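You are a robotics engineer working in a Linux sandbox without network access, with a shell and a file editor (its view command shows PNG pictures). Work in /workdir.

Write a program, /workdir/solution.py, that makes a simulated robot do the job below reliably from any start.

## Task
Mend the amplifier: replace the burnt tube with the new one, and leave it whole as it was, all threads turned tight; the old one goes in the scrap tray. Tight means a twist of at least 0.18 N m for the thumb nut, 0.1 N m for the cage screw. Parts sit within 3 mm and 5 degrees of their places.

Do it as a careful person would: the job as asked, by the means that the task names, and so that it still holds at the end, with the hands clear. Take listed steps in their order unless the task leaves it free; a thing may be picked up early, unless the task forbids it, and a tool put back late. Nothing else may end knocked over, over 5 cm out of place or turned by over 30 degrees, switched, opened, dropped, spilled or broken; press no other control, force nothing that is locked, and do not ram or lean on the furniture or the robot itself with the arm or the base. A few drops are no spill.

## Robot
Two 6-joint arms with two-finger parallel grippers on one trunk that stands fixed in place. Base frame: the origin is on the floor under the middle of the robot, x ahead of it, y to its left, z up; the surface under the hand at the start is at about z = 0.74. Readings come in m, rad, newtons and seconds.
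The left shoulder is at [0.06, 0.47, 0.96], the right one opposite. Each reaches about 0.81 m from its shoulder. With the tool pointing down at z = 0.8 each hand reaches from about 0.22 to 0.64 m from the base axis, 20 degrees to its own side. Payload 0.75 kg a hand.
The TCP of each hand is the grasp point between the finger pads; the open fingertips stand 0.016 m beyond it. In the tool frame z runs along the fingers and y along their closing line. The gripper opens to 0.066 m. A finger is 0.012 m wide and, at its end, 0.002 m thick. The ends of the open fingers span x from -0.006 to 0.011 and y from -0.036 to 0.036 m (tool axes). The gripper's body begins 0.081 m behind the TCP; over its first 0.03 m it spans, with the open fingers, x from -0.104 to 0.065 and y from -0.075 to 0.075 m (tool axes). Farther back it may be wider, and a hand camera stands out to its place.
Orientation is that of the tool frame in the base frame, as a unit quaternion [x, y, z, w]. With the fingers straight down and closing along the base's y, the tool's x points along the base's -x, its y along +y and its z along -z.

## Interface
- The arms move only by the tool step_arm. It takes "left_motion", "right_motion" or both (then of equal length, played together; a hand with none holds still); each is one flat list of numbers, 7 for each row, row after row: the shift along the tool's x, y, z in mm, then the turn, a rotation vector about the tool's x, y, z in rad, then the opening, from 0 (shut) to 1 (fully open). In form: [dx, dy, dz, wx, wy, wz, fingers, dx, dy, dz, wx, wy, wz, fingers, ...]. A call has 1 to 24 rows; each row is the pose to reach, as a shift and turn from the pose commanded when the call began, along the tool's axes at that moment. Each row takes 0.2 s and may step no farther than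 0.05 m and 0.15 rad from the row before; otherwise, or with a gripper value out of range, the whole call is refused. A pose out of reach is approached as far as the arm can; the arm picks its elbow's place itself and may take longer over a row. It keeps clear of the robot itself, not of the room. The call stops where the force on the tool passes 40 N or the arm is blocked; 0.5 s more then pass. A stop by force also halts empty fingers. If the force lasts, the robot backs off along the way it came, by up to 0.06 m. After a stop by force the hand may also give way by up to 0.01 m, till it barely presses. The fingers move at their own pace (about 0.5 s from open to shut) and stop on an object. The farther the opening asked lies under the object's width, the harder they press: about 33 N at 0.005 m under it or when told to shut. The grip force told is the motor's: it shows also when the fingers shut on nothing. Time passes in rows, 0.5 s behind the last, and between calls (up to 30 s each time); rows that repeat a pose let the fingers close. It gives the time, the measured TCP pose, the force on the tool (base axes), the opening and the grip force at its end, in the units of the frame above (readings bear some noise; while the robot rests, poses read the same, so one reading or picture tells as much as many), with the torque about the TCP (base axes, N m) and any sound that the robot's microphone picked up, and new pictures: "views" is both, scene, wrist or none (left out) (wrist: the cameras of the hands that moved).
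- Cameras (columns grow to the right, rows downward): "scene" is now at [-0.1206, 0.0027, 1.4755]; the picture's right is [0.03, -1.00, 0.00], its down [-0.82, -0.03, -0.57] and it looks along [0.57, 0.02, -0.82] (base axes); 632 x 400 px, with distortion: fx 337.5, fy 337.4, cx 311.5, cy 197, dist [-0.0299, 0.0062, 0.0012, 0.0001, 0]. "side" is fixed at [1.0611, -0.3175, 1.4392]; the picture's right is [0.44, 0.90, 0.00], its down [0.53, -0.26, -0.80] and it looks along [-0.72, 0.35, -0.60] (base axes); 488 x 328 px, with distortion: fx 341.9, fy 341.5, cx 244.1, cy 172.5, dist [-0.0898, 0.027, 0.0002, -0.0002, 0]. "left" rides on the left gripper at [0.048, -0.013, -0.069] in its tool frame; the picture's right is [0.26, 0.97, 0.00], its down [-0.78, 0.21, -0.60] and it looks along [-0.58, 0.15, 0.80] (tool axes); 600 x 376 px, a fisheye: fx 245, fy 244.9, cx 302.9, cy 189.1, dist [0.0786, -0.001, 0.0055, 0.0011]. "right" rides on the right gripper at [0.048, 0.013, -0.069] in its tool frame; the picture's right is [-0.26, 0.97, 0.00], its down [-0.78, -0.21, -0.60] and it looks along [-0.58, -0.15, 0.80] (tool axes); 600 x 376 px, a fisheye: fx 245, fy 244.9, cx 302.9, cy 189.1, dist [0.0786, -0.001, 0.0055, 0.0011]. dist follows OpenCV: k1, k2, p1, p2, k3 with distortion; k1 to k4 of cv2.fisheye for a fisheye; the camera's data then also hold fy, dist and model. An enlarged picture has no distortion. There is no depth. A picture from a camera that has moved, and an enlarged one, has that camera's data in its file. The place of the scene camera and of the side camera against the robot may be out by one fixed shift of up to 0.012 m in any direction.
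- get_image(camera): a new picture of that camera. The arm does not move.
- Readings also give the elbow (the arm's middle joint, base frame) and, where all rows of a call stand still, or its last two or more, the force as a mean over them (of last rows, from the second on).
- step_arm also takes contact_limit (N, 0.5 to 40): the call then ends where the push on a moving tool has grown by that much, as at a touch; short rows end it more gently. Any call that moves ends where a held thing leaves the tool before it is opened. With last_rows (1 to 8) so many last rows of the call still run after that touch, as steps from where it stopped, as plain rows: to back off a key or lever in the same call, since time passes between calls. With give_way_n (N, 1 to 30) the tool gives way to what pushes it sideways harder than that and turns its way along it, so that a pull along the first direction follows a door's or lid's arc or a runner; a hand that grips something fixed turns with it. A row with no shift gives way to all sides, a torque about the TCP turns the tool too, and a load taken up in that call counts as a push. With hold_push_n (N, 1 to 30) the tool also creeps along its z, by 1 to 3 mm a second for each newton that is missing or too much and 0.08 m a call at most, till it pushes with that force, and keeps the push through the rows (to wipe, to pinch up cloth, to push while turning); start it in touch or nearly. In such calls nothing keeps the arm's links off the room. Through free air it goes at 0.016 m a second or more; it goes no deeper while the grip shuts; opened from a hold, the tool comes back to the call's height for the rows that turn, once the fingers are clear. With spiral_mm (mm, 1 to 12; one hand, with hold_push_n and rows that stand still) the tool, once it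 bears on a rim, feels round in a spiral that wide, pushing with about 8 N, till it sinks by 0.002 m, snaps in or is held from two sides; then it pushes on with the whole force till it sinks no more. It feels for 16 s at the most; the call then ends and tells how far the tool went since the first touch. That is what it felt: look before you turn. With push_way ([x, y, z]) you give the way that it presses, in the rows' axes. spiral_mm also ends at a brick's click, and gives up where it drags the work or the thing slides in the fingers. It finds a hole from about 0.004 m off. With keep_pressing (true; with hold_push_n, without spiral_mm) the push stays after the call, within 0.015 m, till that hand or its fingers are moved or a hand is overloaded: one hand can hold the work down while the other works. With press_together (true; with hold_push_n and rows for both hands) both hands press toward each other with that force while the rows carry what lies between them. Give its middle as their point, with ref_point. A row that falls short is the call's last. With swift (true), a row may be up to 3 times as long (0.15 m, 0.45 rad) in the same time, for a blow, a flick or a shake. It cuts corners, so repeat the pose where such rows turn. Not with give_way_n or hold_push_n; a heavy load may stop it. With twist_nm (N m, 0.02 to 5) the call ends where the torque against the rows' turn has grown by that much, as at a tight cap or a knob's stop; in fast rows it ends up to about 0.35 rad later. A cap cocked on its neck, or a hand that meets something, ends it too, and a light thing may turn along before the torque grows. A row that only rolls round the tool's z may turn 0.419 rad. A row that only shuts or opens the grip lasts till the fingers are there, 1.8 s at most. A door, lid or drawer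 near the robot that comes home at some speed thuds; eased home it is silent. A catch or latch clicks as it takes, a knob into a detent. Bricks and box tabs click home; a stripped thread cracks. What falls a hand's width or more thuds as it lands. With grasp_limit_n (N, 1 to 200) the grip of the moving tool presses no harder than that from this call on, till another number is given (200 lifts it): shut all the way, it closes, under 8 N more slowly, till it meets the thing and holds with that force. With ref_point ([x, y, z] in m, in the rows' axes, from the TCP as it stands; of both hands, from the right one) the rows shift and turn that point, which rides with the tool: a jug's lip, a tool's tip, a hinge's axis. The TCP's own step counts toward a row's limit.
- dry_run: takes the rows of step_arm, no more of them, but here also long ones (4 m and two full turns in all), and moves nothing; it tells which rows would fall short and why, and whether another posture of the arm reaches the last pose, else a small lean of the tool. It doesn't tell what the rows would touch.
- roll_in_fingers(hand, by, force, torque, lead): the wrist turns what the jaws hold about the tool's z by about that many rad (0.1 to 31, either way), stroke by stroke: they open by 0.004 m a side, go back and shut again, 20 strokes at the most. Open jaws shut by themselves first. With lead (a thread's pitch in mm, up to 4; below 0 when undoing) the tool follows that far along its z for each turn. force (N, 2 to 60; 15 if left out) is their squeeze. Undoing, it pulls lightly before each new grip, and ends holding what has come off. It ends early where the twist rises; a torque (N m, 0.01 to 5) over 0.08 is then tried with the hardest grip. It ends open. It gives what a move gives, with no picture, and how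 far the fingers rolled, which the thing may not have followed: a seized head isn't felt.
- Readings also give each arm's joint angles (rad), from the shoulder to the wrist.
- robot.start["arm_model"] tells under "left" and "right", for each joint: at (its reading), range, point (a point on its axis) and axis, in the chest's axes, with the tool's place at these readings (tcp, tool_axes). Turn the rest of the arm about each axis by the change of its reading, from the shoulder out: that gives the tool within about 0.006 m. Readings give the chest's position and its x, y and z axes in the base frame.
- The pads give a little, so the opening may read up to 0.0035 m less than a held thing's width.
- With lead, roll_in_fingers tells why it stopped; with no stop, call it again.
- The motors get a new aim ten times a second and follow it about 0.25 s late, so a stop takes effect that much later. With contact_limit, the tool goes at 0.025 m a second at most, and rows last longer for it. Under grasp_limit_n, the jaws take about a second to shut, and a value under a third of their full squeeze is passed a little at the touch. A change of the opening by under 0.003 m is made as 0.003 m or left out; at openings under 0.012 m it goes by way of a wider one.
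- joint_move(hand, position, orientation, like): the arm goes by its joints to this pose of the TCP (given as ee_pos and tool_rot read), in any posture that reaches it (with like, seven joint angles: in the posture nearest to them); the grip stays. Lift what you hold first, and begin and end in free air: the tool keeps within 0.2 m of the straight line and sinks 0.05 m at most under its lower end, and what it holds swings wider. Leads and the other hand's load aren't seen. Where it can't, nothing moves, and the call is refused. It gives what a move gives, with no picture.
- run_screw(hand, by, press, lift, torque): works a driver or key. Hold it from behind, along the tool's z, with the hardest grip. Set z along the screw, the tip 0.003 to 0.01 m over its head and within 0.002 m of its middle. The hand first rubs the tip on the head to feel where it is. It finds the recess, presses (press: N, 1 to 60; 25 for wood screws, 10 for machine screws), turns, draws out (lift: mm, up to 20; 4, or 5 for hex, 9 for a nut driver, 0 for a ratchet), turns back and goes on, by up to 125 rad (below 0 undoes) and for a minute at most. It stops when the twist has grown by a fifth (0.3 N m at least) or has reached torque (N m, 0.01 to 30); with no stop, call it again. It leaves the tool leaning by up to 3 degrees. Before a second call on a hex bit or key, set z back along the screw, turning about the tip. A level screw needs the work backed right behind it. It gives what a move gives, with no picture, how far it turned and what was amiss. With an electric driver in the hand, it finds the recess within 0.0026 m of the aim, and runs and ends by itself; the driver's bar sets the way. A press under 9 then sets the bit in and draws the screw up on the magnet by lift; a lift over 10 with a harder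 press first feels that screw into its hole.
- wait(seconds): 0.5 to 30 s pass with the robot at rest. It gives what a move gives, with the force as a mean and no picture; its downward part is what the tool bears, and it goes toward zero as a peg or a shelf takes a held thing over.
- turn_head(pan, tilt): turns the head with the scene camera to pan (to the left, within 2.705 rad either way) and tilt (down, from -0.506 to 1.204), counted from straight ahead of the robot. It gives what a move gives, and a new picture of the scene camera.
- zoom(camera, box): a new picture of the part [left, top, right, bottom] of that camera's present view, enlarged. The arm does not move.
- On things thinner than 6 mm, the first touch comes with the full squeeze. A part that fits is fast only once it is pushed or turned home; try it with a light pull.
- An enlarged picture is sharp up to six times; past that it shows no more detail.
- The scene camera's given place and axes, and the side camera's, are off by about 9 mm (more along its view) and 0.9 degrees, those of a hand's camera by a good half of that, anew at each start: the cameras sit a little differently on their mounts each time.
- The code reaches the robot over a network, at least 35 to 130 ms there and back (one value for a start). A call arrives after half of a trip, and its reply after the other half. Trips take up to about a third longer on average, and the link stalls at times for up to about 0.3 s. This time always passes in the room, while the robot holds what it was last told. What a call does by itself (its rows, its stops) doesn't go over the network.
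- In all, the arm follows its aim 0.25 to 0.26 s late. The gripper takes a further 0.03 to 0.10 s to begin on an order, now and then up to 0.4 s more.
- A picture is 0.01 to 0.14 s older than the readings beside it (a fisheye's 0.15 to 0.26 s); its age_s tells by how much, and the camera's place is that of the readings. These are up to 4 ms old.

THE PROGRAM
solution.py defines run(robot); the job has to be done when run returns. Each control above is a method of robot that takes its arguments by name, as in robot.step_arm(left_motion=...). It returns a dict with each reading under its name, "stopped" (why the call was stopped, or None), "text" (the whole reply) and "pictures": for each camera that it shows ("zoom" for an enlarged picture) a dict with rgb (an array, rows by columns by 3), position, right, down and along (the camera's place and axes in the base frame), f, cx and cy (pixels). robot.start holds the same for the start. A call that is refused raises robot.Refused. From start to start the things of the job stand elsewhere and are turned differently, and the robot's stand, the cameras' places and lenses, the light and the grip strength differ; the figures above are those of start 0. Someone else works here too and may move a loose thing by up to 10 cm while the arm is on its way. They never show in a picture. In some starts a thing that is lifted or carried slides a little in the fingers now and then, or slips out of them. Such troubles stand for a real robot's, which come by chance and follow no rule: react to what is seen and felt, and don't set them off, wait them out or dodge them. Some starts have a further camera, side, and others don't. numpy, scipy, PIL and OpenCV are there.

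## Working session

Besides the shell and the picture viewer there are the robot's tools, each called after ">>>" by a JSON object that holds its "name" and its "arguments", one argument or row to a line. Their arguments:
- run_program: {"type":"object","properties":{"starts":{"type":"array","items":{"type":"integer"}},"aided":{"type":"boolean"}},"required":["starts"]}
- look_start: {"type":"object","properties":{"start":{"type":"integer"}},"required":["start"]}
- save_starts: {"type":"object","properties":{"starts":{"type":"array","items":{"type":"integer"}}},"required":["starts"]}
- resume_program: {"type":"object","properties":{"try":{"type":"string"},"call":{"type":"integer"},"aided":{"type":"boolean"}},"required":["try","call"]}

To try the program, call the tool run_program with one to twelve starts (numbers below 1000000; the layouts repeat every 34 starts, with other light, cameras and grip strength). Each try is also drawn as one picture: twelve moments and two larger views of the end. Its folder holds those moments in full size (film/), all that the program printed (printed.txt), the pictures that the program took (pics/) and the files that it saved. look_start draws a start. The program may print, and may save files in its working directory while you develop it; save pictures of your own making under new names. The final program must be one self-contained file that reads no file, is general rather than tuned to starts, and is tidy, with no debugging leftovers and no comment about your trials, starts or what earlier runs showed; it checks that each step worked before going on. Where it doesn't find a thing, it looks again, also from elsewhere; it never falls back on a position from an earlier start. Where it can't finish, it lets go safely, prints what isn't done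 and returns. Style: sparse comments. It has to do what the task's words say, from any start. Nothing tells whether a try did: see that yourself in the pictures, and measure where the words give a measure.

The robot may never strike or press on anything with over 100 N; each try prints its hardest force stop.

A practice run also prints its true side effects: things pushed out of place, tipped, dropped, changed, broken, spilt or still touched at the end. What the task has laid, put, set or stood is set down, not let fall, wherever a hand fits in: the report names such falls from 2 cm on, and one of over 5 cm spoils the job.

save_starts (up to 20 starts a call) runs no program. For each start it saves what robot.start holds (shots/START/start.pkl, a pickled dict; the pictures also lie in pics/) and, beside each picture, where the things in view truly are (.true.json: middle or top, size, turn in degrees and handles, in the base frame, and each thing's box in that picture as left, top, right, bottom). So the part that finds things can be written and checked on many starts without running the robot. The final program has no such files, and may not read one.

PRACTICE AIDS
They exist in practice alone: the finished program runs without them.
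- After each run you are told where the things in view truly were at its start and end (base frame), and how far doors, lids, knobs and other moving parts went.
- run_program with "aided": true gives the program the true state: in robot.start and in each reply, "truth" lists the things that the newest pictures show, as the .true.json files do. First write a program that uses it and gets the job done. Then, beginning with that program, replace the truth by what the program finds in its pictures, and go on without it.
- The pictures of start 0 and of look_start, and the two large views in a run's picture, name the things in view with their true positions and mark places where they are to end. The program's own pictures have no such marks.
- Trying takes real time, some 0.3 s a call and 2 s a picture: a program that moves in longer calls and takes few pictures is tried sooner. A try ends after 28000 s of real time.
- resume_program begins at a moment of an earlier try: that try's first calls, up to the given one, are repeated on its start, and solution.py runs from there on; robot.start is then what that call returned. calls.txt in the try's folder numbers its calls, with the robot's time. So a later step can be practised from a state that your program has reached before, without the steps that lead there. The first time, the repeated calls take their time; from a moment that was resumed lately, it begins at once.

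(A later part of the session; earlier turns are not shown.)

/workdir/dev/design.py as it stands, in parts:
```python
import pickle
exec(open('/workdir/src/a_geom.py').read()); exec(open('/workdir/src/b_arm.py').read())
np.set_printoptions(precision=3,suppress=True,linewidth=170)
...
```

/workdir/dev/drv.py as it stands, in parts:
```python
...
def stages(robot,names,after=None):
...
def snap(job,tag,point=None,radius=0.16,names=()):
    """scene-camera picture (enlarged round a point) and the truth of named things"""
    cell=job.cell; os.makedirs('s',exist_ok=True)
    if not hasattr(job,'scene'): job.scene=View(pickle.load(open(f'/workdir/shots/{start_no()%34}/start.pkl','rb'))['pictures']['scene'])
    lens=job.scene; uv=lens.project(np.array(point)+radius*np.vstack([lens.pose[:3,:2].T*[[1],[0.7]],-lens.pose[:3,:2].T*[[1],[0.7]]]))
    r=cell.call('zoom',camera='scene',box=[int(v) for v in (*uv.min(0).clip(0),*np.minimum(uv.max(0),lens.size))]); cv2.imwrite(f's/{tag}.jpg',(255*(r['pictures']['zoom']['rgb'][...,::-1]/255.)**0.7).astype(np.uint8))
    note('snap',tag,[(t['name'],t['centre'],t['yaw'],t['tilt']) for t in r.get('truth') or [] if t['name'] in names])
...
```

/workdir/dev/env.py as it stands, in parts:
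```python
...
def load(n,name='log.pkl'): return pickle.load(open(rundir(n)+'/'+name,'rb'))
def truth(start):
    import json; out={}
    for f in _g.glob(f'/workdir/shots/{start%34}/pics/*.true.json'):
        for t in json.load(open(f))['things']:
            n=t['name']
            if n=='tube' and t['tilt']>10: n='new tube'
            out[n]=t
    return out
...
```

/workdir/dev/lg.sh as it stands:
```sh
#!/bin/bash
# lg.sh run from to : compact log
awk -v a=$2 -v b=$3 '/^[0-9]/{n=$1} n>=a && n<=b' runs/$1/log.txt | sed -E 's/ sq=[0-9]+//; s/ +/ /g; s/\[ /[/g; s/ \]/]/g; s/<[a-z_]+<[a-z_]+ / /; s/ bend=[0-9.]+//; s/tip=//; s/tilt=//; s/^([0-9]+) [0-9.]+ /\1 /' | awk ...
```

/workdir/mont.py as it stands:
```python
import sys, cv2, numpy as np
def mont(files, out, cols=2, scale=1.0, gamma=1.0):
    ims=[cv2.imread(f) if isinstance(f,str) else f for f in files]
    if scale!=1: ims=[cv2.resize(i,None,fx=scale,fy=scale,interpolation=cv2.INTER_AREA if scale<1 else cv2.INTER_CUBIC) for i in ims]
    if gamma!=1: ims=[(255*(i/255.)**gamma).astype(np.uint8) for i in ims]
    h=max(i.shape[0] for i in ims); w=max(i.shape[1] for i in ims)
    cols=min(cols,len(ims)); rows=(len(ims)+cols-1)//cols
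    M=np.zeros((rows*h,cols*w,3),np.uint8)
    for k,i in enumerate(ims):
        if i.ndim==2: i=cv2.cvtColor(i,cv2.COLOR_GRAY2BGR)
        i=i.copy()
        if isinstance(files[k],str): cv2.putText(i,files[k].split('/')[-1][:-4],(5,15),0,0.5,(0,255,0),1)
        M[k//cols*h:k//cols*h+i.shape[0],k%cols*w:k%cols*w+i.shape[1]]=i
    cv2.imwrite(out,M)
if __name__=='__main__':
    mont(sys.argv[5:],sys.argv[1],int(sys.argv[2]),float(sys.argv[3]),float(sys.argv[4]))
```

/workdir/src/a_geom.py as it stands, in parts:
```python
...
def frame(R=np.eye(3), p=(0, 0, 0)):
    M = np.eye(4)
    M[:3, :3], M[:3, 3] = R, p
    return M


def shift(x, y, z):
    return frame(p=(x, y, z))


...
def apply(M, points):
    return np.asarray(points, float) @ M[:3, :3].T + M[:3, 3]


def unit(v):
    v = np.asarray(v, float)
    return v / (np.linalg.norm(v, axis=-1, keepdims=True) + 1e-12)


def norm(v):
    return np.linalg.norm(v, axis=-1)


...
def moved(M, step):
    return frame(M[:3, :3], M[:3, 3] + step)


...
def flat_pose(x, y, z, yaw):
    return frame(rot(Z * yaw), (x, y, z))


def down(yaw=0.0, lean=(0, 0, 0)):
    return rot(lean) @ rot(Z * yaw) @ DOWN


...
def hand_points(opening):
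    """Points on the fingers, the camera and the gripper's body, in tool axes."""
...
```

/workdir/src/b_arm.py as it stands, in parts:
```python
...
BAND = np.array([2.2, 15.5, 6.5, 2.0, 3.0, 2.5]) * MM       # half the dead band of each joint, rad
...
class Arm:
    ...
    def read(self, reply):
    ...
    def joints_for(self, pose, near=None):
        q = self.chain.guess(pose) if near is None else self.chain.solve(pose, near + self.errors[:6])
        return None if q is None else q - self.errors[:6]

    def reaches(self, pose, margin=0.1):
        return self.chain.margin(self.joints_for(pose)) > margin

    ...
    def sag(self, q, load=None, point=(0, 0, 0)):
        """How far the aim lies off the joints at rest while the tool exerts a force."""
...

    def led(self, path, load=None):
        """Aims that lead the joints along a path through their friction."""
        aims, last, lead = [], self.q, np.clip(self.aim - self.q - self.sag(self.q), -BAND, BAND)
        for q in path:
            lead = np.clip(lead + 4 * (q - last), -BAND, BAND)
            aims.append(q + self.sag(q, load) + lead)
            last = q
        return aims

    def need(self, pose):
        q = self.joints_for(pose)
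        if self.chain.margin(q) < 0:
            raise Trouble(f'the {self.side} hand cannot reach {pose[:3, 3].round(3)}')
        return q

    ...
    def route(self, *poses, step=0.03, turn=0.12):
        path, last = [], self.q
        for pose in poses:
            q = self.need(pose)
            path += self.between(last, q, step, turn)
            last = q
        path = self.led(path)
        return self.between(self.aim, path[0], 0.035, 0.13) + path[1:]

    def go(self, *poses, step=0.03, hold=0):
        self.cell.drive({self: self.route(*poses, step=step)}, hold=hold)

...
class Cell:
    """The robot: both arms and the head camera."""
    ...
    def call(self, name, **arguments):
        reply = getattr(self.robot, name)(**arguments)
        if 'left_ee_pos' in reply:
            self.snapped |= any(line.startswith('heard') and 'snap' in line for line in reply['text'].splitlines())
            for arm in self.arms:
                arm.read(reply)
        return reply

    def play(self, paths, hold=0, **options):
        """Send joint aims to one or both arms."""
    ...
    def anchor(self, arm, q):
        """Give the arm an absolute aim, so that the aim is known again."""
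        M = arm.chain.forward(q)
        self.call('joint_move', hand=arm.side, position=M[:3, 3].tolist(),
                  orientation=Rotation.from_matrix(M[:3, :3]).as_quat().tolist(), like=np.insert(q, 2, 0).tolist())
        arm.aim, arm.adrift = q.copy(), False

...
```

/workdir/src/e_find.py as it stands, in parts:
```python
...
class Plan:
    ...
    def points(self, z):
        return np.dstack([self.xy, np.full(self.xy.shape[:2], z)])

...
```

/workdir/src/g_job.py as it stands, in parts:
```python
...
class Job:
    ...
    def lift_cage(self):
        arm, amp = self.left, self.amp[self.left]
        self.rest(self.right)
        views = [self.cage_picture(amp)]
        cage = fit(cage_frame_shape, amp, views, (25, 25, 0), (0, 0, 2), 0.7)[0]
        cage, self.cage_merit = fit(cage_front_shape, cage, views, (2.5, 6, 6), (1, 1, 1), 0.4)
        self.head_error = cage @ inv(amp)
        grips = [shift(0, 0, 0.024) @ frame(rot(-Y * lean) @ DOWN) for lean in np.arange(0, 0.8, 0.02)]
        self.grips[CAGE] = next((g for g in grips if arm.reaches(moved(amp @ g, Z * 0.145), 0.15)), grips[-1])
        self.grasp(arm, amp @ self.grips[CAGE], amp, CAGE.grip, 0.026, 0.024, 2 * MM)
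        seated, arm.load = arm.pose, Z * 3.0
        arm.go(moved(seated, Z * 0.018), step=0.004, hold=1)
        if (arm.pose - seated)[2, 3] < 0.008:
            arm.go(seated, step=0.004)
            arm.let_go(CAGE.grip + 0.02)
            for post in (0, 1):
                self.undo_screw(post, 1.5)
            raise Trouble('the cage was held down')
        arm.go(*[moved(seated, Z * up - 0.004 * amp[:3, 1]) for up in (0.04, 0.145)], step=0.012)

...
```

```bash
cd /workdir; sed -n '5p;15p;20p' /tmp/mon.txt; bash dev/lg.sh 054_start103 151 176 | cut -c1-200; echo; grep -n "TROUBLE" runs/054_start113/log.txt | head -3; bash dev/lg.sh 054_start113 150 175 | grep -B6 -A3 TROUBLE | cut -c1-200
```

```text
00:01:46 1303 2680 15/0.5 15/0.2 184/10.3 15/0.2 239/10.0 15/0.2 183/9.6 15/0.2 231/9.9 15/0.2 183/10.6 15/0.2 231/10.2
00:11:46 1549 2435 15/0.5 15/0.2 298/4.5 15/0.2 302/4.5 16/0.2 280/4.6 15/0.2 297/4.3 16/0.2 267/4.9
00:16:46 834 3149 15/0.5 15/0.2 298/3.6 16/0.2 280/3.7

151 wait 
# ===== cageoff
152 r go n=24 [309.7 -343.4 1039.5] [0.4 0.] q6=-0.536 w=19.5 F=[11.9 7.2 4.1] 
153 r go n=4 [300. -380.1 1044.5] [0.2 -0.1] q6=-0.192 w=19.5 F=[12. 4.9 5.1] 
154 zoom zoom 
# fit14 cage_frame_shape v=1 at [345.7 -22. 918.4] moved [-13.9 18.9 0.] [0. 0. 0.1] merit 0.64
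# fit15 cage_front_shape v=1 at [347.6 -22.5 916.5] moved [1.9 -0.5 -2.] [0.4 0.6 0.1] merit 0.71
155 l set_grip n=1 [295.9 382.6 1045.9] [0.4 0.] q6=-0.137 w=37.6 F=[-2.5 0.9 -3.2] 
156 l go n=16 [358.8 -46.6 971.] [0.5 -27.5] q6=-0.710 w=37.6 F=[-1.3 2.4 4.1] 
157 l place n=6 [359.4 -48.7 956.4] [0.6 -27.4] q6=-0.721 w=37.6 F=[1.6 -2.4 6.8]  miss [0.2 0.3 -2.3] bias [0.1 0.1 -2.1]
158 l lower n=6 [359.6 -48. 928.3] [-0.2 -26.7] q6=-0.746 w=37.6 F=[1.3 -2.2 6.7] 
159 l set_grip n=1 [359.5 -48.2 928.] [-0.1 -26.7] q6=-0.745 w=13.5 F=[1.7 -1.7 8.5] 
160 l go n=6 [359. -47.1 937.9] [-0.6 -26.3] q6=-0.729 w=13.5 F=[0.2 1.1 -16.6] 
161 l go n=12 [353.6 -46.8 1074.3] [-0.4 -27.] q6=-0.577 w=13.5 F=[9.6 -14.5 7.8] stops so far: 1, the hardest at 40 N | stopped in row 12 (left hand): the force on the t
# TROUBLE stopped in row 12 (left hand): the force on the tool passed its limit at 40 N (the readings are from after the stop)
162 r set_grip n=1 [297.5 -381.8 1044.2] [-0.1 -0.1] q6=-0.190 w=31.7 F=[0.5 1.2 -1.] stops so far: 1, the hardest at 40 N
163 r go n=4 [298.1 -380.3 1078.6] [-1. -0.5] q6=-0.187 w=31.7 F=[-10.3 -4.6 -10.3] stops so far: 1, the hardest at 40 N
164 dry_run allowed every row is in reach
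165 l go n=14 [356.2 -39.9 1059.9] [-0.9 -25.6] q6=-0.597 w=13.5 F=[-0.8 1.3 -1.5] stops so far: 2, the hardest at 40 N | stopped in row 3 (left hand): the force on the t
# TROUBLE stopped in row 3 (left hand): the force on the tool passed its limit at 40 N (the readings are from after the stop)
166 r set_grip n=1 [298.3 -380.2 1079.1] [-1. -0.5] q6=-0.187 w=43.6 F=[0.7 0.7 2.7] stops so far: 2, the hardest at 40 N
167 r go n=4 [297.5 -379.5 1111.8] [-1.7 -0.8] q6=-0.183 w=43.6 F=[-10.8 -4.3 -12.4] stops so far: 2, the hardest at 40 N
168 dry_run allowed every row is in reach
169 l go n=13 [360.3 -28. 1049.5] [-1.7 -24.7] q6=-0.627 w=13.5 F=[-19.4 27.2 -19.2] stops so far: 3, the hardest at 40 N | stopped in row 3 (left hand): the force on the
# TROUBLE stopped in row 3 (left hand): the force on the tool passed its limit at 40 N (the readings are from after the stop)
170 r set_grip n=1 [297.8 -379.6 1112.2] [-1.6 -0.7] q6=-0.182 w=55.4 F=[-0.3 0.5 1.] stops so far: 3, the hardest at 40 N
171 r go n=4 [295.8 -380.2 1144.8] [-2.1 -0.9] q6=-0.181 w=55.4 F=[-9.5 -4.4 -13.1] stops so far: 3, the hardest at 40 N
172 dry_run allowed every row is in reach
173 l go n=13 [362.9 -18.2 1045.7] [-1.9 -24.1] q6=-0.649 w=13.5 F=[-18.8 25.1 -18.7] stops so far: 4, the hardest at 40 N | stopped in row 4 (left hand): the force on th
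# TROUBLE stopped in row 4 (left hand): the force on the tool passed its limit at 40 N (the readings are from after the stop)
174 joint_move anchor stops so far: 4, the hardest at 40 N
175 l go n=15 [300.7 378.4 1042.8] [0.1 -0.] q6=-0.132 w=13.9 F=[14.1 -6.1 1.2] stops so far: 4, the hardest at 40 N
176 r go n=5 [294.1 -379.9 1041.1] [0.2 0.1] q6=-0.176 w=55.4 F=[12.8 3.1 6.5] stops so far: 4, the hardest at 40 N

237:# TROUBLE stopped in row 3 (left hand): the force on the tool passed its limit at 40 N (the readings are from after the stop)
338:# TROUBLE the left hand cannot reach [ 0.409 -0.015  0.958]
661:# TROUBLE the left hand cannot reach [ 0.409 -0.015  0.959]
158 l lower n=6 [409.9 -47.5 932.8] [0.1 -34.2] q6=-0.923 w=37.7 F=[0.3 -1.5 5.1] 
159 l set_grip n=1 [409.8 -47.6 932.6] [0. -34.2] q6=-0.921 w=13.5 F=[-2.7 3.2 4.6] 
160 l go n=6 [409.4 -47.1 945.7] [-0.2 -34.] q6=-0.895 w=13.5 F=[-0.8 0.6 -14.3] 
161 l go n=12 [404.3 -48.7 1083.1] [-0.1 -34.9] q6=-0.663 w=13.5 F=[-20.5 24. -18.1] 
162 dry_run allowed every row is in reach
163 l go n=13 [406.7 -39.5 1062.7] [-1.2 -33.1] q6=-0.695 w=13.5 F=[-21.8 24.3 -18.8] stops so far: 1, the hardest at 40 N | stopped in row 3 (left hand): the force on th
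# TROUBLE stopped in row 3 (left hand): the force on the tool passed its limit at 40 N (the readings are from after the stop)
164 r set_grip n=1 [299.6 -381.8 1042.8] [-0. -0.1] q6=-0.093 w=31.7 F=[-2. -1.4 -2.7] stops so far: 1, the hardest at 40 N
165 r go n=4 [301.3 -381.5 1077.1] [-0.9 -0.3] q6=-0.105 w=31.7 F=[-9.8 -3.8 -9.7] stops so far: 1, the hardest at 40 N
166 dry_run allowed every row is in reach
```

View /workdir/runs/054_start123/fail.png

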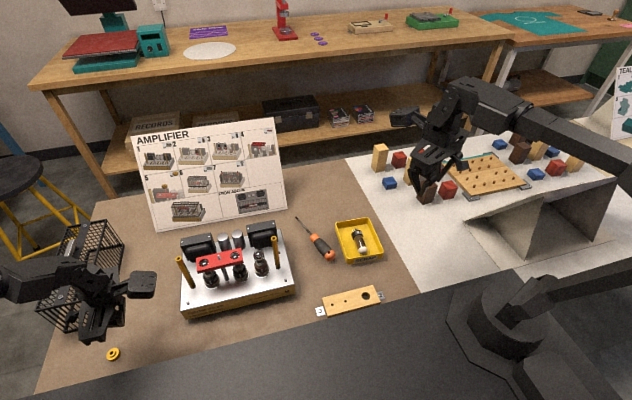

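```bash
cd /workdir; bash dev/lg.sh 054_start123 394 404 | grep -v fit | cut -c1-220; grep -n "snap\|light\|yellow\|# room\|# grip\|# close\|# down\|# misses" runs/054_start{106,111,113,117,123}/log.txt | sed 's/runs.054_start//; s/.log.txt//' | cut -c1-260
```

```text
394 l roll n=7 [279.6 303.9 925.8] [-0.5 0.6] q6=2.093 w=66.0 F=[2.5 -1.7 4.2] 
395 get_image look 
396 l set_grip n=1 [279.1 303.6 925.5] [-0.7 0.5] q6=2.091 w=43.0 F=[1.4 -2.8 4.8] 
397 l go n=24 [278.6 300.5 978.2] [-2.7 1.8] q6=-0.527 w=43.0 F=[-4.8 4.9 -1.4] 
398 l go n=10 [276.9 302. 774.3] [-2.9 1.7] q6=-0.902 w=43.0 F=[1.4 -2.8 6.8] 
399 l place n=6 [278.3 301.1 759.1] [-1.5 1.] q6=-0.887 w=43.0 F=[2.4 -2.4 8.2]  miss [1. -0.6 1.] bias [0.6 -0.2 0.6]
400 l lower n=4 [280.1 300.8 741.4] [-0.3 0.] q6=-0.895 w=43.0 F=[1.9 -3.7 6.7] 
401 l set_grip n=1 [279.9 301. 741.3] [-0.3 0.] q6=-0.895 w=25.2 F=[2.9 -3.3 7.3] 
402 l go n=24 [279.5 302.9 831.6] [-0.4 -0.1] q6=-0.909 w=0.0 F=[-3.8 0.7 0.2] stopped in row 5 (left hand): the held thing left the tool; the commanded pose is now the m
# LOST [0.2795 0.3024 0.8304]
403 wait 
404 get_image 
106:351:# light [np.float32(230.09473), np.float32(77.29297)]
106:392:# yellow 315 [0.7436 0.8086 0.8768 1.0941]
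106:443:# close 0.505804720536882
106:467:# close 0.49643026483546193
106:471:# grip 0.033 [-5.4 -1.5] [[-0.0, 0.007, 1.0, -0.005], [-0.0, -1.0, 0.007, -0.0], [1.0, 0.0, -0.0, 0.007]]
106:531:# misses [[0.8, 29.2, 1.4], [2.5, 42.8, 1.6], [4.9, -0.7, 1.2], [5.0, -9.5, 2.2], [2.5, -11.0, 2.4], [0.5, 17.2, 2.4]] [2.1048 1.3445 2.6858] [-0.0984 -1.5392  0.6571] 78 [0.055  0.6811 0.8138 0.7751 0.7389 0.7098 0.1284]
106:532:# room 0.0 1.4454361173544115 [0.0021 0.0004 0.0117]
106:595:# misses [[2.6, 9.7, 0.1], [5.3, 6.5, -0.7], [5.2, 17.9, -0.1], [2.9, 2.3, -1.9], [-0.1, 33.9, -0.5], [0.5, 6.0, -0.3]] [ 2.7088 -1.0606  2.75  ] [-0.1482  0.3096  0.7261] 270 [0.213  0.6028 0.7007 0.7213 0.6884 0.6583 0.0736 0.0512 0.0313 0.0002]
106:596:# room 0.01568251764160891 0.5031041289621443 [ 0.0012 -0.0002  0.0145]
106:607:390 720.6 l lower<insert<plug_tube n=4 tip=[307.5 195.2 862.1] tilt=[ 0.4 -0.1] q6=0.073 bend=1.75 w=24.4 sq=32 F=[-2.   2.2 25. ] heard: snap
106:613:# snap new [('tube', [0.361, 0.146, 0.842], -45.0, 0), ('tube', [0.31, 0.197, 0.842], -46.0, 0)]
106:769:# down [ 0.0555 -0.0249  0.4947]
106:772:# snap nuttight [('tube retainer bar', [0.336, 0.171, 0.879], -45.0, 0), ('tube', [0.361, 0.146, 0.842], -45.0, 0), ('tube', [0.31, 0.197, 0.842], -46.0, 0), ('thumb nut', [0.336, 0.172, 0.893], 57.0, 0)]
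106:852:# snap cageon [('tube cage', [0.354, 0.155, 0.873], -45.0, 0), ('cage screw', [0.276, 0.231, 0.922], 83.0, 0), ('cage screw', [0.427, 0.08, 0.923], 75.0, 45)]
106:956:# down [0.0702 0.0298 0.1396]
111:369:# light [np.float32(234.78125), np.float32(75.74365)]
111:405:# yellow 184 [0.4802 0.5792 0.7036 0.9967]
111:451:# close 0.48395124064539674
111:455:# grip 0.033 [-13.2  -6.4] [[-0.253, -0.212, 0.944, -0.008], [0.055, -0.977, -0.205, 0.002], [0.966, -0.0, 0.259, 0.004]]
111:506:# misses [[-1.8, 45.3, -3.1], [2.2, 20.8, -2.4], [4.7, 4.1, -2.3], [4.4, -11.3, -2.4], [0.8, -10.0, -1.3], [-2.3, 36.8, -1.3]] [3.7841 0.768  1.3365] [-1.0975 -1.282   0.8207] 76 [0.0583 0.0529 0.6624 0.6324 0.6384 0.6353 0.6339 0.0183]
111:507:# room 0.018147253779738876 1.68875901357368 [0.0008 0.0004 0.0165]
111:518:352 670.6 l lower<insert<plug_tube n=4 tip=[412.   70.6 863.4] tilt=[ 1.7 -1.4] q6=2.367 bend=0.96 w=24.4 sq=33 F=[ 6.5 -7.  17.9] heard: snap
111:524:# snap new [('tube', [0.409, -0.002, 0.842], -90.0, 0), ('tube', [0.409, 0.07, 0.842], -90.0, 0)]
111:673:# down [0.4188 0.0562 0.5852]
111:676:# snap nuttight [('tube retainer bar', [0.409, 0.034, 0.879], -90.0, 0), ('tube', [0.409, -0.002, 0.842], -90.0, 0), ('tube', [0.409, 0.07, 0.842], -90.0, 0), ('thumb nut', [0.409, 0.034, 0.893], -15.0, 0)]
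111:721:# snap cageon [('tube cage', [0.409, 0.009, 0.873], -90.0, 0), ('cage screw', [0.409, 0.118, 0.922], 52.0, 0), ('cage screw', [0.409, -0.098, 0.922], 45.0, 0)]
111:851:# down [0.0915 0.0139 0.3044]
111:997:# down [ 0.2203 -0.1113 -0.1463]
111:1000:# snap d1 [('tube cage', [0.409, 0.009, 0.873], -90.0, 0), ('cage screw', [0.409, 0.118, 0.916], 38.0, 0), ('cage screw', [0.409, -0.098, 0.916], 29.0, 0)]
113:411:# light [np.float32(238.57666), np.float32(80.6543)]
113:464:# yellow 192 [0.4177 0.6537 0.8784 1.0317]
113:518:# close 0.5580206368714712
113:522:# grip 0.033 [  2.4 -12.9] [[-0.0, 0.208, 0.978, -0.009], [-0.0, 0.978, -0.208, 0.002], [-1.0, -0.0, 0.0, 0.011]]
113:572:# misses [[-3.9, 25.8, -4.6], [2.2, -40.8, -5.0], [2.2, -31.6, -3.7], [-0.7, -20.4, -2.6], [-4.3, 7.4, -2.5], [-5.8, 25.2, -3.9]] [ 3.7226 -2.3382 -1.7212] [-1.8574  0.7009 -0.329 ] 86 [0.0225 0.0544 0.0429 0.0171 0.1861 0.6133 0.6618 0.6639 0.7153 0.5
113:573:# room 0.012750568483159835 2.159399490197518 [ 0.0007 -0.0002  0.017 ]
113:581:383 713.6 l push<plug_tube<fit_new n=4 tip=[409.6  21.8 866.2] tilt=[-0.2 -2.5] q6=2.292 bend=0.64 w=24.2 sq=32 F=[-0.5  1.5 18.9] heard: snap | stops so far: 1, the hardest at 40 N
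113:587:# snap new [('tube', [0.409, -0.052, 0.842], -90.0, 0), ('tube', [0.409, 0.02, 0.842], -91.0, 0)]
117:338:# light [np.float32(239.07031), np.float32(77.615234)]
117:374:# yellow 200 [0.4869 0.6133 0.7126 0.9604]
117:421:# close 0.7171236108341272
117:425:# grip 0.026 [ -3.2 -36.7] [[-0.766, -0.0, -0.643, 0.005], [-0.0, 1.0, -0.0, -0.0], [0.643, 0.0, -0.766, 0.045]]
117:488:# close 0.5663397010576194
117:492:# grip 0.033 [-0.1  4.3] [[0.0, -0.001, 1.0, -0.005], [0.0, -1.0, -0.001, 0.0], [1.0, -0.0, 0.0, 0.007]]
117:708:# misses [[-2.1, 42.2, -5.4], [0.6, 18.2, -0.7], [2.5, -16.2, -1.0], [3.3, -42.1, 0.2], [1.0, -15.5, -5.7], [-1.7, 16.0, -5.5]] [2.3492 1.5407 0.591 ] [-1.2363 -1.872   0.0547] 28 [0.1391 0.09   0.0437 0.0996 0.1388 0.137  0.0614 0.0133 0.0226]
117:709:# room -0.0 2.013152164984876 [0.0037 0.0001 0.0167]
123:364:# light [np.float32(254.04834), np.float32(94.96484)]
123:413:# yellow 174 [0.5456 0.7011 0.8572 1.1427]
123:465:# close 0.41638511379686866
123:469:# grip 0.033 [-12.5  20.8] [[0.0, 0.4, 0.916, -0.008], [0.0, -0.916, 0.4, -0.004], [1.0, -0.0, 0.0, 0.007]]
123:525:# misses [[1.9, -50.8, 0.2], [6.2, -72.3, -1.9], [3.4, 11.7, -2.6], [1.7, 0.5, -2.7], [-1.2, 21.3, -2.3], [-0.6, -27.1, -0.1]] [ 3.2752 -0.6341  1.9015] [-0.8934  2.2437 -1.1205] 102 [0.4134 0.386  0.529  0.6378 0.6371 0.2737 0.1967 0.166  0.08  ]
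123:526:# room 0.011389789567919766 2.295091335797125 [0.     0.0007 0.016 ]
123:537:352 728.1 l push<plug_tube<fit_new n=3 tip=[361.9 116.9 859.7] tilt=[-1.8 -0.8] q6=2.733 bend=1.30 w=24.7 sq=33 F=[ 3.  -2.9 20.2] heard: snap
123:543:# snap new [('tube', [0.359, 0.048, 0.842], -90.0, 0), ('tube', [0.359, 0.12, 0.842], -90.0, 0)]
```

```bash
cd /workdir; cat > dev/fb.py <<'EOF'
import re,glob,sys,numpy as np
for f in sorted(glob.glob(sys.argv[1])):
    R=[]
    for l in open(f):
        m=re.search(r' ([lr]) (\w+).*bend=([\d.]+).*F=\[([^\]]*)\]',l)
        if m and m[2] in('go','place','roll'): R.append((float(m[3]),np.linalg.norm([float(x) for x in m[4].split()])))
    R=np.array(R); print(f.split('/')[1],[f'{a}:{R[(R[:,0]>=a)&(R[:,0]<b),1].max(initial=0):.0f}' for a,b in zip([0,.25,.3,.35,.4,.45,.5,.6,.8],[.25,.3,.35,.4,.45,.5,.6,.8,1.2])], 'maxF*sin', (R[:,1]*np.sin(R[:,0]))[R[:,0]<0.8].max(initial=0).round(1))
EOF
python dev/fb.py 'runs/054*/log.txt'; python dev/fb.py 'runs/033*/log.txt'; cat > dev/ll.py <<'EOF'
exec(open('/workdir/dev/env.py').read())
seen=set()
for n in range(34):
    st=pickle.load(open(f'shots/{n}/start.pkl','rb')); T=truth(n); c=T['tube cage']
    class R: start=st
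    cell=Cell(R); a=cell.left; amp=flat_pose(*c['centre'][:2],STRAP,np.radians(c['yaw']))
    key=(tuple(c['centre'][:2]),c['yaw'])
    if key in seen: continue
    seen.add(key); out=[]
    for b in (0.27,0.45,0.55):
        for lean in np.arange(0,1.2,0.02):
            g=shift(0,0,0.024)@frame(rot(-Y*lean)@DOWN)
            if a.reaches(moved(amp@g,Z*0.145),b-0.12): break
        out.append(int(np.degrees(lean)))
    P=apply(g,hand_points(0.03)); 
    print(n,key,out,'body low',P[np.abs(P[:,0])>0.05,2].min().round(3), 'shoulder',a.chain.points[1].round(3))
EOF
python dev/ll.py
```

```text
054_start103 ['0:0', '0.25:0', '0.3:0', '0.35:19', '0.4:0', '0.45:2', '0.5:39', '0.6:37', '0.8:21'] maxF*sin 20.9
054_start106 ['0:0', '0.25:6', '0.3:0', '0.35:0', '0.4:39', '0.45:35', '0.5:37', '0.6:36', '0.8:28'] maxF*sin 20.7
054_start111 ['0:0', '0.25:31', '0.3:36', '0.35:37', '0.4:36', '0.45:37', '0.5:27', '0.6:28', '0.8:26'] maxF*sin 17.4
054_start113 ['0:31', '0.25:20', '0.3:26', '0.35:36', '0.4:30', '0.45:38', '0.5:23', '0.6:24', '0.8:22'] maxF*sin 16.4
054_start117 ['0:0', '0.25:0', '0.3:10', '0.35:37', '0.4:32', '0.45:0', '0.5:0', '0.6:31', '0.8:25'] maxF*sin 18.2
054_start123 ['0:0', '0.25:0', '0.3:36', '0.35:0', '0.4:0', '0.45:0', '0.5:0', '0.6:0', '0.8:23'] maxF*sin 11.7
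033_start68 ['0:0', '0.25:0', '0.3:30', '0.35:28', '0.4:28', '0.45:0', '0.5:0', '0.6:0', '0.8:0'] maxF*sin 10.8
033_start69 ['0:0', '0.25:0', '0.3:0', '0.35:0', '0.4:0', '0.45:0', '0.5:0', '0.6:0', '0.8:14'] maxF*sin 0.0
033_start72 ['0:0', '0.25:0', '0.3:0', '0.35:0', '0.4:0', '0.45:0', '0.5:0', '0.6:28', '0.8:0'] maxF*sin 18.9
033_start83 ['0:0', '0.25:0', '0.3:9', '0.35:31', '0.4:32', '0.45:29', '0.5:0', '0.6:0', '0.8:9'] maxF*sin 13.3
0 ((0.409, 0.11), -90.0) [0, 5, 9] body low 0.07 shoulder [0.06 0.47 0.96]
1 ((0.359, -0.04), -90.0) [27, 30, 33] body low 0.037 shoulder [0.06 0.47 0.96]
2 ((0.409, 0.01), -90.0) [25, 28, 30] body low 0.04 shoulder [0.06 0.47 0.96]
3 ((0.359, 0.06), -90.0) [2, 6, 9] body low 0.07 shoulder [0.06 0.47 0.96]
4 ((0.353, 0.155), -45.0) [0, 0, 0] body low 0.081 shoulder [0.06 0.47 0.96]
11 ((0.409, -0.04), -90.0) [36, 40, 42] body low 0.023 shoulder [0.06 0.47 0.96]
14 ((0.459, 0.06), -90.0) [26, 29, 33] body low 0.037 shoulder [0.06 0.47 0.96]
15 ((0.459, 0.11), -90.0) [14, 19, 22] body low 0.052 shoulder [0.06 0.47 0.96]
```

```bash
cd /workdir; cat > dev/fb.py <<'EOF'
import re,glob,sys,numpy as np
for f in sorted(glob.glob(sys.argv[1])):
    R=[]
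    for l in open(f):
        m=re.search(r' ([lr]) (\w+).*tip=\[([^\]]*)\].*bend=([\d.]+).*F=\[([^\]]*)\]',l)
        if m and m[2] in('go','place','roll'):
            tip=np.array([float(x) for x in m[3].split()])/1000; F=np.array([float(x) for x in m[5].split()]); d=tip[:2]-(0.06,0.47 if m[1]=='l' else -0.47)
            b=float(m[4])
            if b<0.8: R.append((m[1]=='l',b,np.linalg.norm(F)*np.sign(F[:2]@d),l))
    for left in (1,0):
        S=[r for r in R if r[0]==left]
        if S:
            lo=min(S,key=lambda r:r[2]*np.sin(r[1])); hi=max(S,key=lambda r:r[2]*np.sin(r[1]))
            print(f.split('/')[1],'rl'[left],len(S),f'inward {lo[2]*np.sin(lo[1]):.1f} (b={lo[1]}, {lo[3].split()[3]}) outward {hi[2]*np.sin(hi[1]):.1f} (b={hi[1]}, {hi[3].split()[3]})')
EOF
python dev/fb.py 'runs/054*/log.txt'; grep -E "^(16[0-9]|17[0-3]) " runs/054_start103/log.txt | grep " l " | cut -c1-175;  grep -E "^(16[0-9]) " runs/054_start113/log.txt | grep " l " | cut -c1-175
```

```text
054_start103 l 4 inward -20.9 (b=0.61, go<park<take_off) outward 7.2 (b=0.39, go<lift_cage<take_off)
054_start106 l 58 inward -15.1 (b=0.46, go<back_off<attempt) outward 20.4 (b=0.61, go<look_round<thread_of)
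054_start106 r 10 inward -8.5 (b=0.55, go<travel<bring_down) outward 20.7 (b=0.67, go<travel<present)
054_start111 l 82 inward -15.8 (b=0.6, roll<turn<undo) outward 17.4 (b=0.49, go<travel<put_over_stud)
054_start113 l 89 inward -16.4 (b=0.45, go<park<take_off) outward 13.5 (b=0.79, place<take<turn)
054_start117 l 34 inward -17.9 (b=0.79, go<travel<look_round) outward 13.0 (b=0.42, roll<turn<undo)
054_start117 r 8 inward -2.2 (b=0.69, roll<look_about<pick_tube) outward 18.2 (b=0.63, go<travel<look_about)
054_start123 l 1 inward -11.7 (b=0.33, go<lift_cage<take_off) outward -11.7 (b=0.33, go<lift_cage<take_off)
160 341.2 l go<lift_cage<take_off n=6 tip=[359.  -47.1 937.9] tilt=[ -0.6 -26.3] q6=-0.729 bend=0.91 w=13.5 sq=33 F=[  0.2   1.1 -16.6] 
161 344.8 l go<lift_cage<take_off n=12 tip=[ 353.6  -46.8 1074.3] tilt=[ -0.4 -27. ] q6=-0.577 bend=0.39 w=13.5 sq=33 F=[  9.6 -14.5   7.8] stops so far: 1, the hardest at 40 
165 348.9 l go<park<take_off n=14 tip=[ 356.2  -39.9 1059.9] tilt=[ -0.9 -25.6] q6=-0.597 bend=0.47 w=13.5 sq=33 F=[-0.8  1.3 -1.5] stops so far: 2, the hardest at 40 N | stop
169 352.9 l go<park<take_off n=13 tip=[ 360.3  -28.  1049.5] tilt=[ -1.7 -24.7] q6=-0.627 bend=0.55 w=13.5 sq=33 F=[-19.4  27.2 -19.2] stops so far: 3, the hardest at 40 N | s
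173 356.9 l go<park<take_off n=13 tip=[ 362.9  -18.2 1045.7] tilt=[ -1.9 -24.1] q6=-0.649 bend=0.61 w=13.5 sq=33 F=[-18.8  25.1 -18.7] stops so far: 4, the hardest at 40 N | s
160 328.5 l go<lift_cage<take_off n=6 tip=[409.4 -47.1 945.7] tilt=[ -0.2 -34. ] q6=-0.895 bend=0.89 w=13.5 sq=33 F=[ -0.8   0.6 -14.3] 
161 331.5 l go<lift_cage<take_off n=12 tip=[ 404.3  -48.7 1083.1] tilt=[ -0.1 -34.9] q6=-0.663 bend=0.35 w=13.5 sq=33 F=[-20.5  24.  -18.1] 
163 332.9 l go<park<take_off n=13 tip=[ 406.7  -39.5 1062.7] tilt=[ -1.2 -33.1] q6=-0.695 bend=0.45 w=13.5 sq=33 F=[-21.8  24.3 -18.8] stops so far: 1, the hardest at 40 N | s
167 338.8 l go<park<take_off n=13 tip=[ 446.5  182.9 1072.7] tilt=[ -0.3 -34.7] q6=-1.232 bend=1.17 w=13.5 sq=33 F=[19.  -8.9  0.4] stops so far: 1, the hardest at 40 N
169 344.9 l go<travel<park n=23 tip=[484.1 344.8 912.8] tilt=[34.3  0.1] q6=0.902 bend=1.93 w=13.5 sq=33 F=[ 1.2 -2.5  2.9] stops so far: 1, the hardest at 40 N
```

```bash
cd /workdir; cat > solution.py <<'EOF'
exec(open('/workdir/dev/env.py').read())
def run(robot):
    cell=Cell(robot); out=[]
    for a in cell.arms:
        other=cell.right if a is cell.left else cell.left
        for x in cell.arms: cell.anchor(x,x.q+x.sag(x.q))
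        other.go(frame(down(-0.5*other.sign),(0.3,0.38*other.sign,1.06)))
        R=down(0,(-0.35*a.sign,-0.2,0)); d=unit([0.3,-0.5*a.sign,0])
        def at(b):
            r=0.3
            while True:
                M=frame(R,np.r_[a.chain.points[1,:2],1.09]+d*r); q=a.joints_for(M)
                if q is None or q[2]-a.chain.straight<b: return last
                last=M; r+=0.001
        A,B=at(1.1),at(0.22); qa,qb=a.need(A),a.need(B); bend=lambda: a.q[2]-a.chain.straight
        for turn in (0.12,0.05,0.02):
            cell.anchor(a,qa+a.sag(qa))
            cell.play({a:a.route(B,turn=turn)},hold=2); s=f'{a.side} {turn}: out {"STOP" if cell.cut else "ok"} b={bend():.2f} F={norm(a.force):.0f}'
            cell.anchor(a,qb+a.sag(qb)); s+=f' | jm b={bend():.2f} F={norm(a.force):.0f}'
            cell.play({a:a.route(A,turn=turn)},hold=2); s+=f' | in {"STOP" if cell.cut else "ok"} b={bend():.2f} F={norm(a.force):.0f}'
            print(s)
        t=cell.call('wait',seconds=0.5)['clock']; cell.anchor(a,qb+a.sag(qb)); r=cell.call('wait',seconds=0.5); print('jm out',round(bend(),2),r['clock']-t); cell.anchor(a,qa+a.sag(qa)); print('jm in',round(bend(),2))
EOF
```

```text
(no output)
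```

>>> {"name": "run_program", "arguments": {
  "starts": [103,106]
}}

```text
start 103: the program ran to its end; ended at 107 s after 42 calls; force stops 0; side effects: none; picture: runs/055_start103/film.png
truly, at the start (base frame, m): tube retainer bar middle [0.359, -0.016, 0.879], turned -90.0 degrees; tube cage middle [0.359, -0.04, 0.873], turned -90.0 degrees; rectifier tube middle [0.359, -0.106, 0.838], turned -90.0 degrees; tube middle [0.359, -0.052, 0.842], turned -90.0 degrees; tube middle [0.321, -0.388, 0.755], turned -48.0 degrees; thumb nut middle [0.359, -0.016, 0.893], turned -90.0 degrees; cage screw middle [0.359, 0.068, 0.916], turned -90.0 degrees; cage screw middle [0.359, -0.148, 0.916], turned -90.0 degrees; burnt tube middle [0.359, 0.02, 0.842], turned -90.0 degrees; scrap top [0.442, -0.354, 0.744], turned -88.0 degrees; tube power amplifier middle [0.395, -0.04, 0.829], turned -90.0 degrees; cross screwdriver middle [0.432, -0.232, 0.755], turned 10.0 degrees; scrap tray middle [0.442, -0.354, 0.756], turned -88.0 degrees; leaflet middle [0.673, 0.041, 0.873], turned -99.0 degrees
truly, at the end (base frame, m): tube retainer bar middle [0.359, -0.016, 0.879], turned -90.0 degrees; tube cage middle [0.359, -0.04, 0.873], turned -90.0 degrees; rectifier tube middle [0.359, -0.106, 0.838], turned -90.0 degrees; tube middle [0.359, -0.052, 0.842], turned -90.0 degrees; tube middle [0.321, -0.388, 0.755], turned -48.0 degrees; thumb nut middle [0.359, -0.016, 0.893], turned -90.0 degrees; cage screw middle [0.359, 0.068, 0.916], turned -90.0 degrees; cage screw middle [0.359, -0.148, 0.916], turned -90.0 degrees; burnt tube middle [0.359, 0.02, 0.842], turned -90.0 degrees; scrap top [0.442, -0.354, 0.744], turned -88.0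 degrees; tube power amplifier middle [0.395, -0.04, 0.829], turned -90.0 degrees; cross screwdriver middle [0.432, -0.232, 0.755], turned 10.0 degrees; leaflet middle [0.673, 0.041, 0.873], turned -99.0 degrees
left 0.12: out ok b=0.22 F=33 | jm b=0.22 F=18 | in ok b=1.11 F=26
left 0.05: out ok b=0.21 F=32 | jm b=0.23 F=26 | in ok b=1.11 F=23
left 0.02: out ok b=0.15 F=25 | jm b=0.19 F=5 | in ok b=1.09 F=24
jm out 0.25 3.0
jm in 1.1
right 0.12: out ok b=0.21 F=32 | jm b=0.23 F=22 | in ok b=1.10 F=23
right 0.05: out ok b=0.24 F=32 | jm b=0.23 F=24 | in ok b=1.11 F=23
right 0.02: out ok b=0.26 F=34 | jm b=0.22 F=31 | in ok b=1.10 F=23
jm out 0.23 3.0
jm in 1.1

start 106: the program ran to its end; ended at 104 s after 42 calls; force stops 0; side effects: none; picture: runs/055_start106/film.png
truly, at the start (base frame, m): tube retainer bar middle [0.336, 0.172, 0.879], turned -45.0 degrees; tube cage middle [0.353, 0.155, 0.873], turned -45.0 degrees; rectifier tube middle [0.4, 0.108, 0.838], turned -45.0 degrees; tube middle [0.361, 0.146, 0.842], turned -45.0 degrees; tube middle [0.339, 0.005, 0.755], turned 88.0 degrees; thumb nut middle [0.336, 0.172, 0.893], turned -45.0 degrees; cage screw middle [0.276, 0.231, 0.916], turned -45.0 degrees; cage screw middle [0.429, 0.078, 0.916], turned -45.0 degrees; burnt tube middle [0.31, 0.197, 0.842], turned -45.0 degrees; scrap top [0.609, -0.059, 0.744], turned -55.0 degrees; tube power amplifier middle [0.378, 0.18, 0.829], turned -45.0 degrees; leaflet middle [0.655, 0.282, 0.873], turned -35.0 degrees; cross screwdriver middle [0.525, 0.034, 0.755], turned 48.0 degrees
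truly, at the end (base frame, m): tube retainer bar middle [0.336, 0.172, 0.879], turned -45.0 degrees; tube cage middle [0.353, 0.155, 0.873], turned -45.0 degrees; rectifier tube middle [0.4, 0.108, 0.838], turned -45.0 degrees; tube middle [0.361, 0.146, 0.842], turned -45.0 degrees; tube middle [0.339, 0.005, 0.755], turned 88.0 degrees; thumb nut middle [0.336, 0.172, 0.893], turned -45.0 degrees; cage screw middle [0.276, 0.231, 0.916], turned -45.0 degrees; cage screw middle [0.429, 0.078, 0.916], turned -45.0 degrees; burnt tube middle [0.31, 0.197, 0.842], turned -45.0 degrees; scrap top [0.609, -0.059, 0.744], turned -55.0 degrees; tube power amplifier middle [0.378, 0.18, 0.829], turned -45.0 degrees; cross screwdriver middle [0.525, 0.034, 0.755], turned 48.0 degrees; leaflet middle [0.655, 0.282, 0.873], turned -35.0 degrees; scrap tray middle [0.609, -0.059, 0.756], turned -55.0 degrees
left 0.12: out ok b=0.23 F=18 | jm b=0.23 F=25 | in ok b=1.11 F=23
left 0.05: out ok b=0.23 F=32 | jm b=0.23 F=20 | in ok b=1.11 F=22
left 0.02: out ok b=0.22 F=32 | jm b=0.22 F=20 | in ok b=1.10 F=22
jm out 0.22 2.8999999999999986
jm in 1.09
right 0.12: out ok b=0.26 F=33 | jm b=0.22 F=16 | in ok b=1.10 F=22
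right 0.05: out ok b=0.24 F=33 | jm b=0.23 F=10 | in ok b=1.10 F=22
right 0.02: out ok b=0.24 F=33 | jm b=0.23 F=3 | in ok b=1.11 F=23
jm out 0.24 2.799999999999997
jm in 1.1
```

```bash
cd /workdir; cat > solution.py <<'EOF'
exec(open('/workdir/dev/drv.py').read())
def exp(job):
    a=job.left; cell=job.cell; amp=job.amp[a]; bend=lambda: a.q[2]-a.chain.straight
    try: job.lift_cage()
    except Trouble as e: print('lift',e)
    top=moved(amp@inv(a.held),Z*0.145-0.004*amp[:3,1]); low=moved(top,-Z*0.08); side=moved(top,np.array([0.0,0.1,0]))
    def show(tag): print(tag,'STOP' if cell.cut else 'ok',f'b={bend():.2f} F={norm(a.force):.0f}',((a.pose-top)[:3,3]*1000).round(0))
    def jm(M):
        q=a.led([a.need(M)])[0]; t=BOT.clock; cell.anchor(a,q); cell.cut=BOT.last['stopped']; show(f'jm {BOT.clock-t:.1f}s')
    for turn in (0.12,0.04,0.015):
        jm(low); cell.play({a:a.route(top,step=0.012,turn=turn)},hold=1); show(f'up {turn}')
        jm(top); cell.play({a:a.route(side,step=0.02,turn=turn)},hold=1); show(f'side {turn}')
        jm(side); cell.play({a:a.route(top,step=0.02,turn=turn)},hold=1); show(f'back {turn}')
        jm(top); cell.play({a:a.route(low,step=0.012,turn=turn)},hold=1); show(f'down {turn}')
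def run(robot): stages(robot,[exp])
EOF
```

```text
(no output)
```

>>> {"name": "resume_program", "arguments": {
  "try": "054_start103",
  "call": 151,
  "aided": true
}}

```text
start 103: the program ran to its end; ended at 383 s after 36 calls; force stops 19, the hardest at 61 N; side effects: pa cage is still touched; picture: runs/056_start103/film.png
truly, at the start (base frame, m): tube retainer bar middle [0.359, -0.016, 0.879], turned -90.0 degrees; tube cage middle [0.359, -0.04, 0.873], turned -90.0 degrees; rectifier tube middle [0.359, -0.106, 0.838], turned -90.0 degrees; tube middle [0.359, -0.052, 0.842], turned -90.0 degrees; tube middle [0.321, -0.388, 0.755], turned -48.0 degrees; thumb nut middle [0.359, -0.016, 0.893], turned -90.0 degrees; cage screw middle [0.359, 0.068, 0.916], turned -90.0 degrees; cage screw middle [0.359, -0.148, 0.916], turned -90.0 degrees; burnt tube middle [0.359, 0.02, 0.842], turned -90.0 degrees; scrap top [0.442, -0.354, 0.744], turned -88.0 degrees; tube power amplifier middle [0.395, -0.04, 0.829], turned -90.0 degrees; cross screwdriver middle [0.432, -0.232, 0.755], turned 10.0 degrees; scrap tray middle [0.442, -0.354, 0.756], turned -88.0 degrees; leaflet middle [0.673, 0.041, 0.873], turned -99.0 degrees
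truly, at the end (base frame, m): tube retainer bar middle [0.359, -0.016, 0.879], turned -90.0 degrees; tube cage middle [0.355, -0.047, 0.879], turned -91.0 degrees; rectifier tube middle [0.359, -0.106, 0.838], turned -90.0 degrees; tube middle [0.359, -0.052, 0.842], turned -90.0 degrees; tube middle [0.321, -0.388, 0.755], turned -48.0 degrees; thumb nut middle [0.359, -0.016, 0.893], turned -90.0 degrees; cage screw middle [0.36, 0.058, 0.926], turned 55.0 degrees; cage screw middle [0.356, -0.158, 0.919], turned 72.0 degrees; burnt tube middle [0.359, 0.02, 0.842], turned -90.0 degrees; scrap top [0.442, -0.354, 0.744], turned -88.0 degrees; tube power amplifier middle [0.395, -0.04, 0.829], turned -90.0 degrees; cross screwdriver middle [0.432, -0.232, 0.755], turned 10.0 degrees; leaflet middle [0.673, 0.041, 0.873], turned -99.0 degrees; scrap tray middle [0.442, -0.354, 0.756], turned -88.0 degrees
restored /workdir/runs/054_start103/ck_322.1_u1.pkl
lift stopped in row 12 (left hand): the force on the tool passed its limit at 40 N (the readings are from after the stop)
jm 1.3s ok b=0.79 F=35 [  0.  -1. -86.]
up 0.12 STOP b=0.40 F=19 [-2.  2.  0.]
jm 1.1s STOP b=0.38 F=18 [-1.  1.  1.]
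side 0.12 STOP b=0.48 F=8 [  0.   9. -14.]
jm 1.5s ok b=1.00 F=27 [ 1. 98. -3.]
back 0.12 STOP b=0.37 F=18 [0. 0. 0.]
jm 0.8s ok b=0.38 F=23 [-0. -1. -2.]
down 0.12 STOP b=0.49 F=39 [ -1.  -1. -20.]
jm 1.7s ok b=0.77 F=36 [  0.  -2. -86.]
up 0.04 STOP b=0.40 F=18 [-1.  1. -2.]
jm 1.2s STOP b=0.37 F=16 [-1.  1.  2.]
side 0.04 STOP b=0.46 F=35 [ -1.   7. -12.]
jm 0.8s STOP b=0.46 F=11 [ -0.   7. -17.]
back 0.04 STOP b=0.13 F=27 [  0. -15. -20.]
jm 1.4s STOP b=0.31 F=35 [  2.  -9. -29.]
down 0.04 STOP b=0.30 F=13 [  4. -12. -52.]
jm 1.1s STOP b=0.42 F=39 [  4. -12. -73.]
up 0.015 STOP b=0.08 F=19 [  7. -15. -69.]
jm 1.3s STOP b=0.21 F=26 [   8.  -16. -105.]
side 0.015 STOP b=0.29 F=13 [   6.  -14. -147.]
jm 1.1s STOP b=0.39 F=36 [   3.   -9. -139.]
back 0.015 STOP b=0.20 F=28 [   6.  -15. -144.]
jm 1.1s STOP b=0.26 F=39 [   5.  -14. -143.]
down 0.015 STOP b=0.27 F=34 [   3.  -15. -145.]
exp ok t=383 n=36 real=70
```

```bash
cd /workdir; python - <<'EOF'
def sub(f,a,b,n=1):
    s=open(f).read(); assert s.count(a)>=1,(f,a); open(f,'w').write(s.replace(a,b,n))
f='src/b_arm.py'
sub(f,'''    def led(self, path, load=None):
        """Aims that lead the joints along a path through their friction."""
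        aims, last, lead = [], self.q, np.clip(self.aim - self.q - self.sag(self.q), -BAND, BAND)
        for q in path:
            lead = np.clip(lead + 4 * (q - last), -BAND, BAND)
            aims.append(q + self.sag(q, load) + lead)
            last = q
        return aims
''','''    def led(self, path, stair):
        """Aims that lead the joints along a path through their friction."""
        aims, last, lead = [], self.q, np.clip(self.aim - self.q - self.sag(self.q), -BAND, BAND)
        for q in path:
            lead = np.clip(lead + 4 * (q - last), -BAND, BAND)
            aim = q + self.sag(q) + lead
            if min(q[2], last[2]) - self.chain.straight > 0.7 + 0.05 * self.load[2] or lead[1] * lead[2] >= 0:
                aims.append(aim)
            else:
                # Near full stretch the friction of shoulder and elbow adds up to a force stop, so they take turns.
                count = 2 * int(1 + np.abs((q - last)[1:3] * [1, 0.5]).max() / stair)
                for k in range(count):
                    resting = np.arange(6) == 2 - k % 2
                    aims.append(aim - (q - last) * (count - 1 - k + resting) / count - lead * resting)
            last = q
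        return aims
''')
sub(f,"path = self.led(path)","path = self.led(path, 0.6 * step)")
sub('src/g_job.py',"if arm.reaches(moved(amp @ g, Z * 0.145), 0.15))","if arm.reaches(moved(amp @ g, Z * 0.145), 0.3))")
EOF
grep -n "reaches(self" -A2 src/b_arm.py; grep -n "def margin" -A5 src/b_arm.py
cat > solution.py <<'EOF'
exec(open('/workdir/dev/drv.py').read())
def exp(job):
    a=job.left; cell=job.cell; amp=job.amp[a]; bend=lambda: a.q[2]-a.chain.straight
    job.lift_cage()
    top=moved(amp@inv(a.held),Z*0.145-0.004*amp[:3,1]); low=moved(top,-Z*0.08); side=moved(top,np.array([0.0,0.1,0]))
    def show(tag): print(tag,'STOP' if cell.cut else 'ok',f't={BOT.clock:.0f} b={bend():.2f} F={norm(a.force):.0f}',((a.pose-top)[:3,3]*1000).round(0))
    show('lift')
    for k in range(2):
        a.go(side,step=0.02,hold=1); show('side')
        a.go(top,step=0.02,hold=1); show('back')
        a.go(low,step=0.012,hold=1); show('down')
        a.go(top,step=0.012,hold=1); show('up')
    snap(job,'top',amp[:3,3]+Z*0.05,0.2,('tube cage','cage screw'))
def run(robot): stages(robot,[exp])
EOF
```

```text
117:    def reaches(self, pose, margin=0.1):
118-        return self.chain.margin(self.joints_for(pose)) > margin
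119-
66:    def margin(self, q):
67-        if q is None:
68-            return -1.0
69-        return min((q - self.low).min(), (self.high - q).min(), q[2] - self.straight - 0.12, q[4] - 0.2)
70-
71-
```

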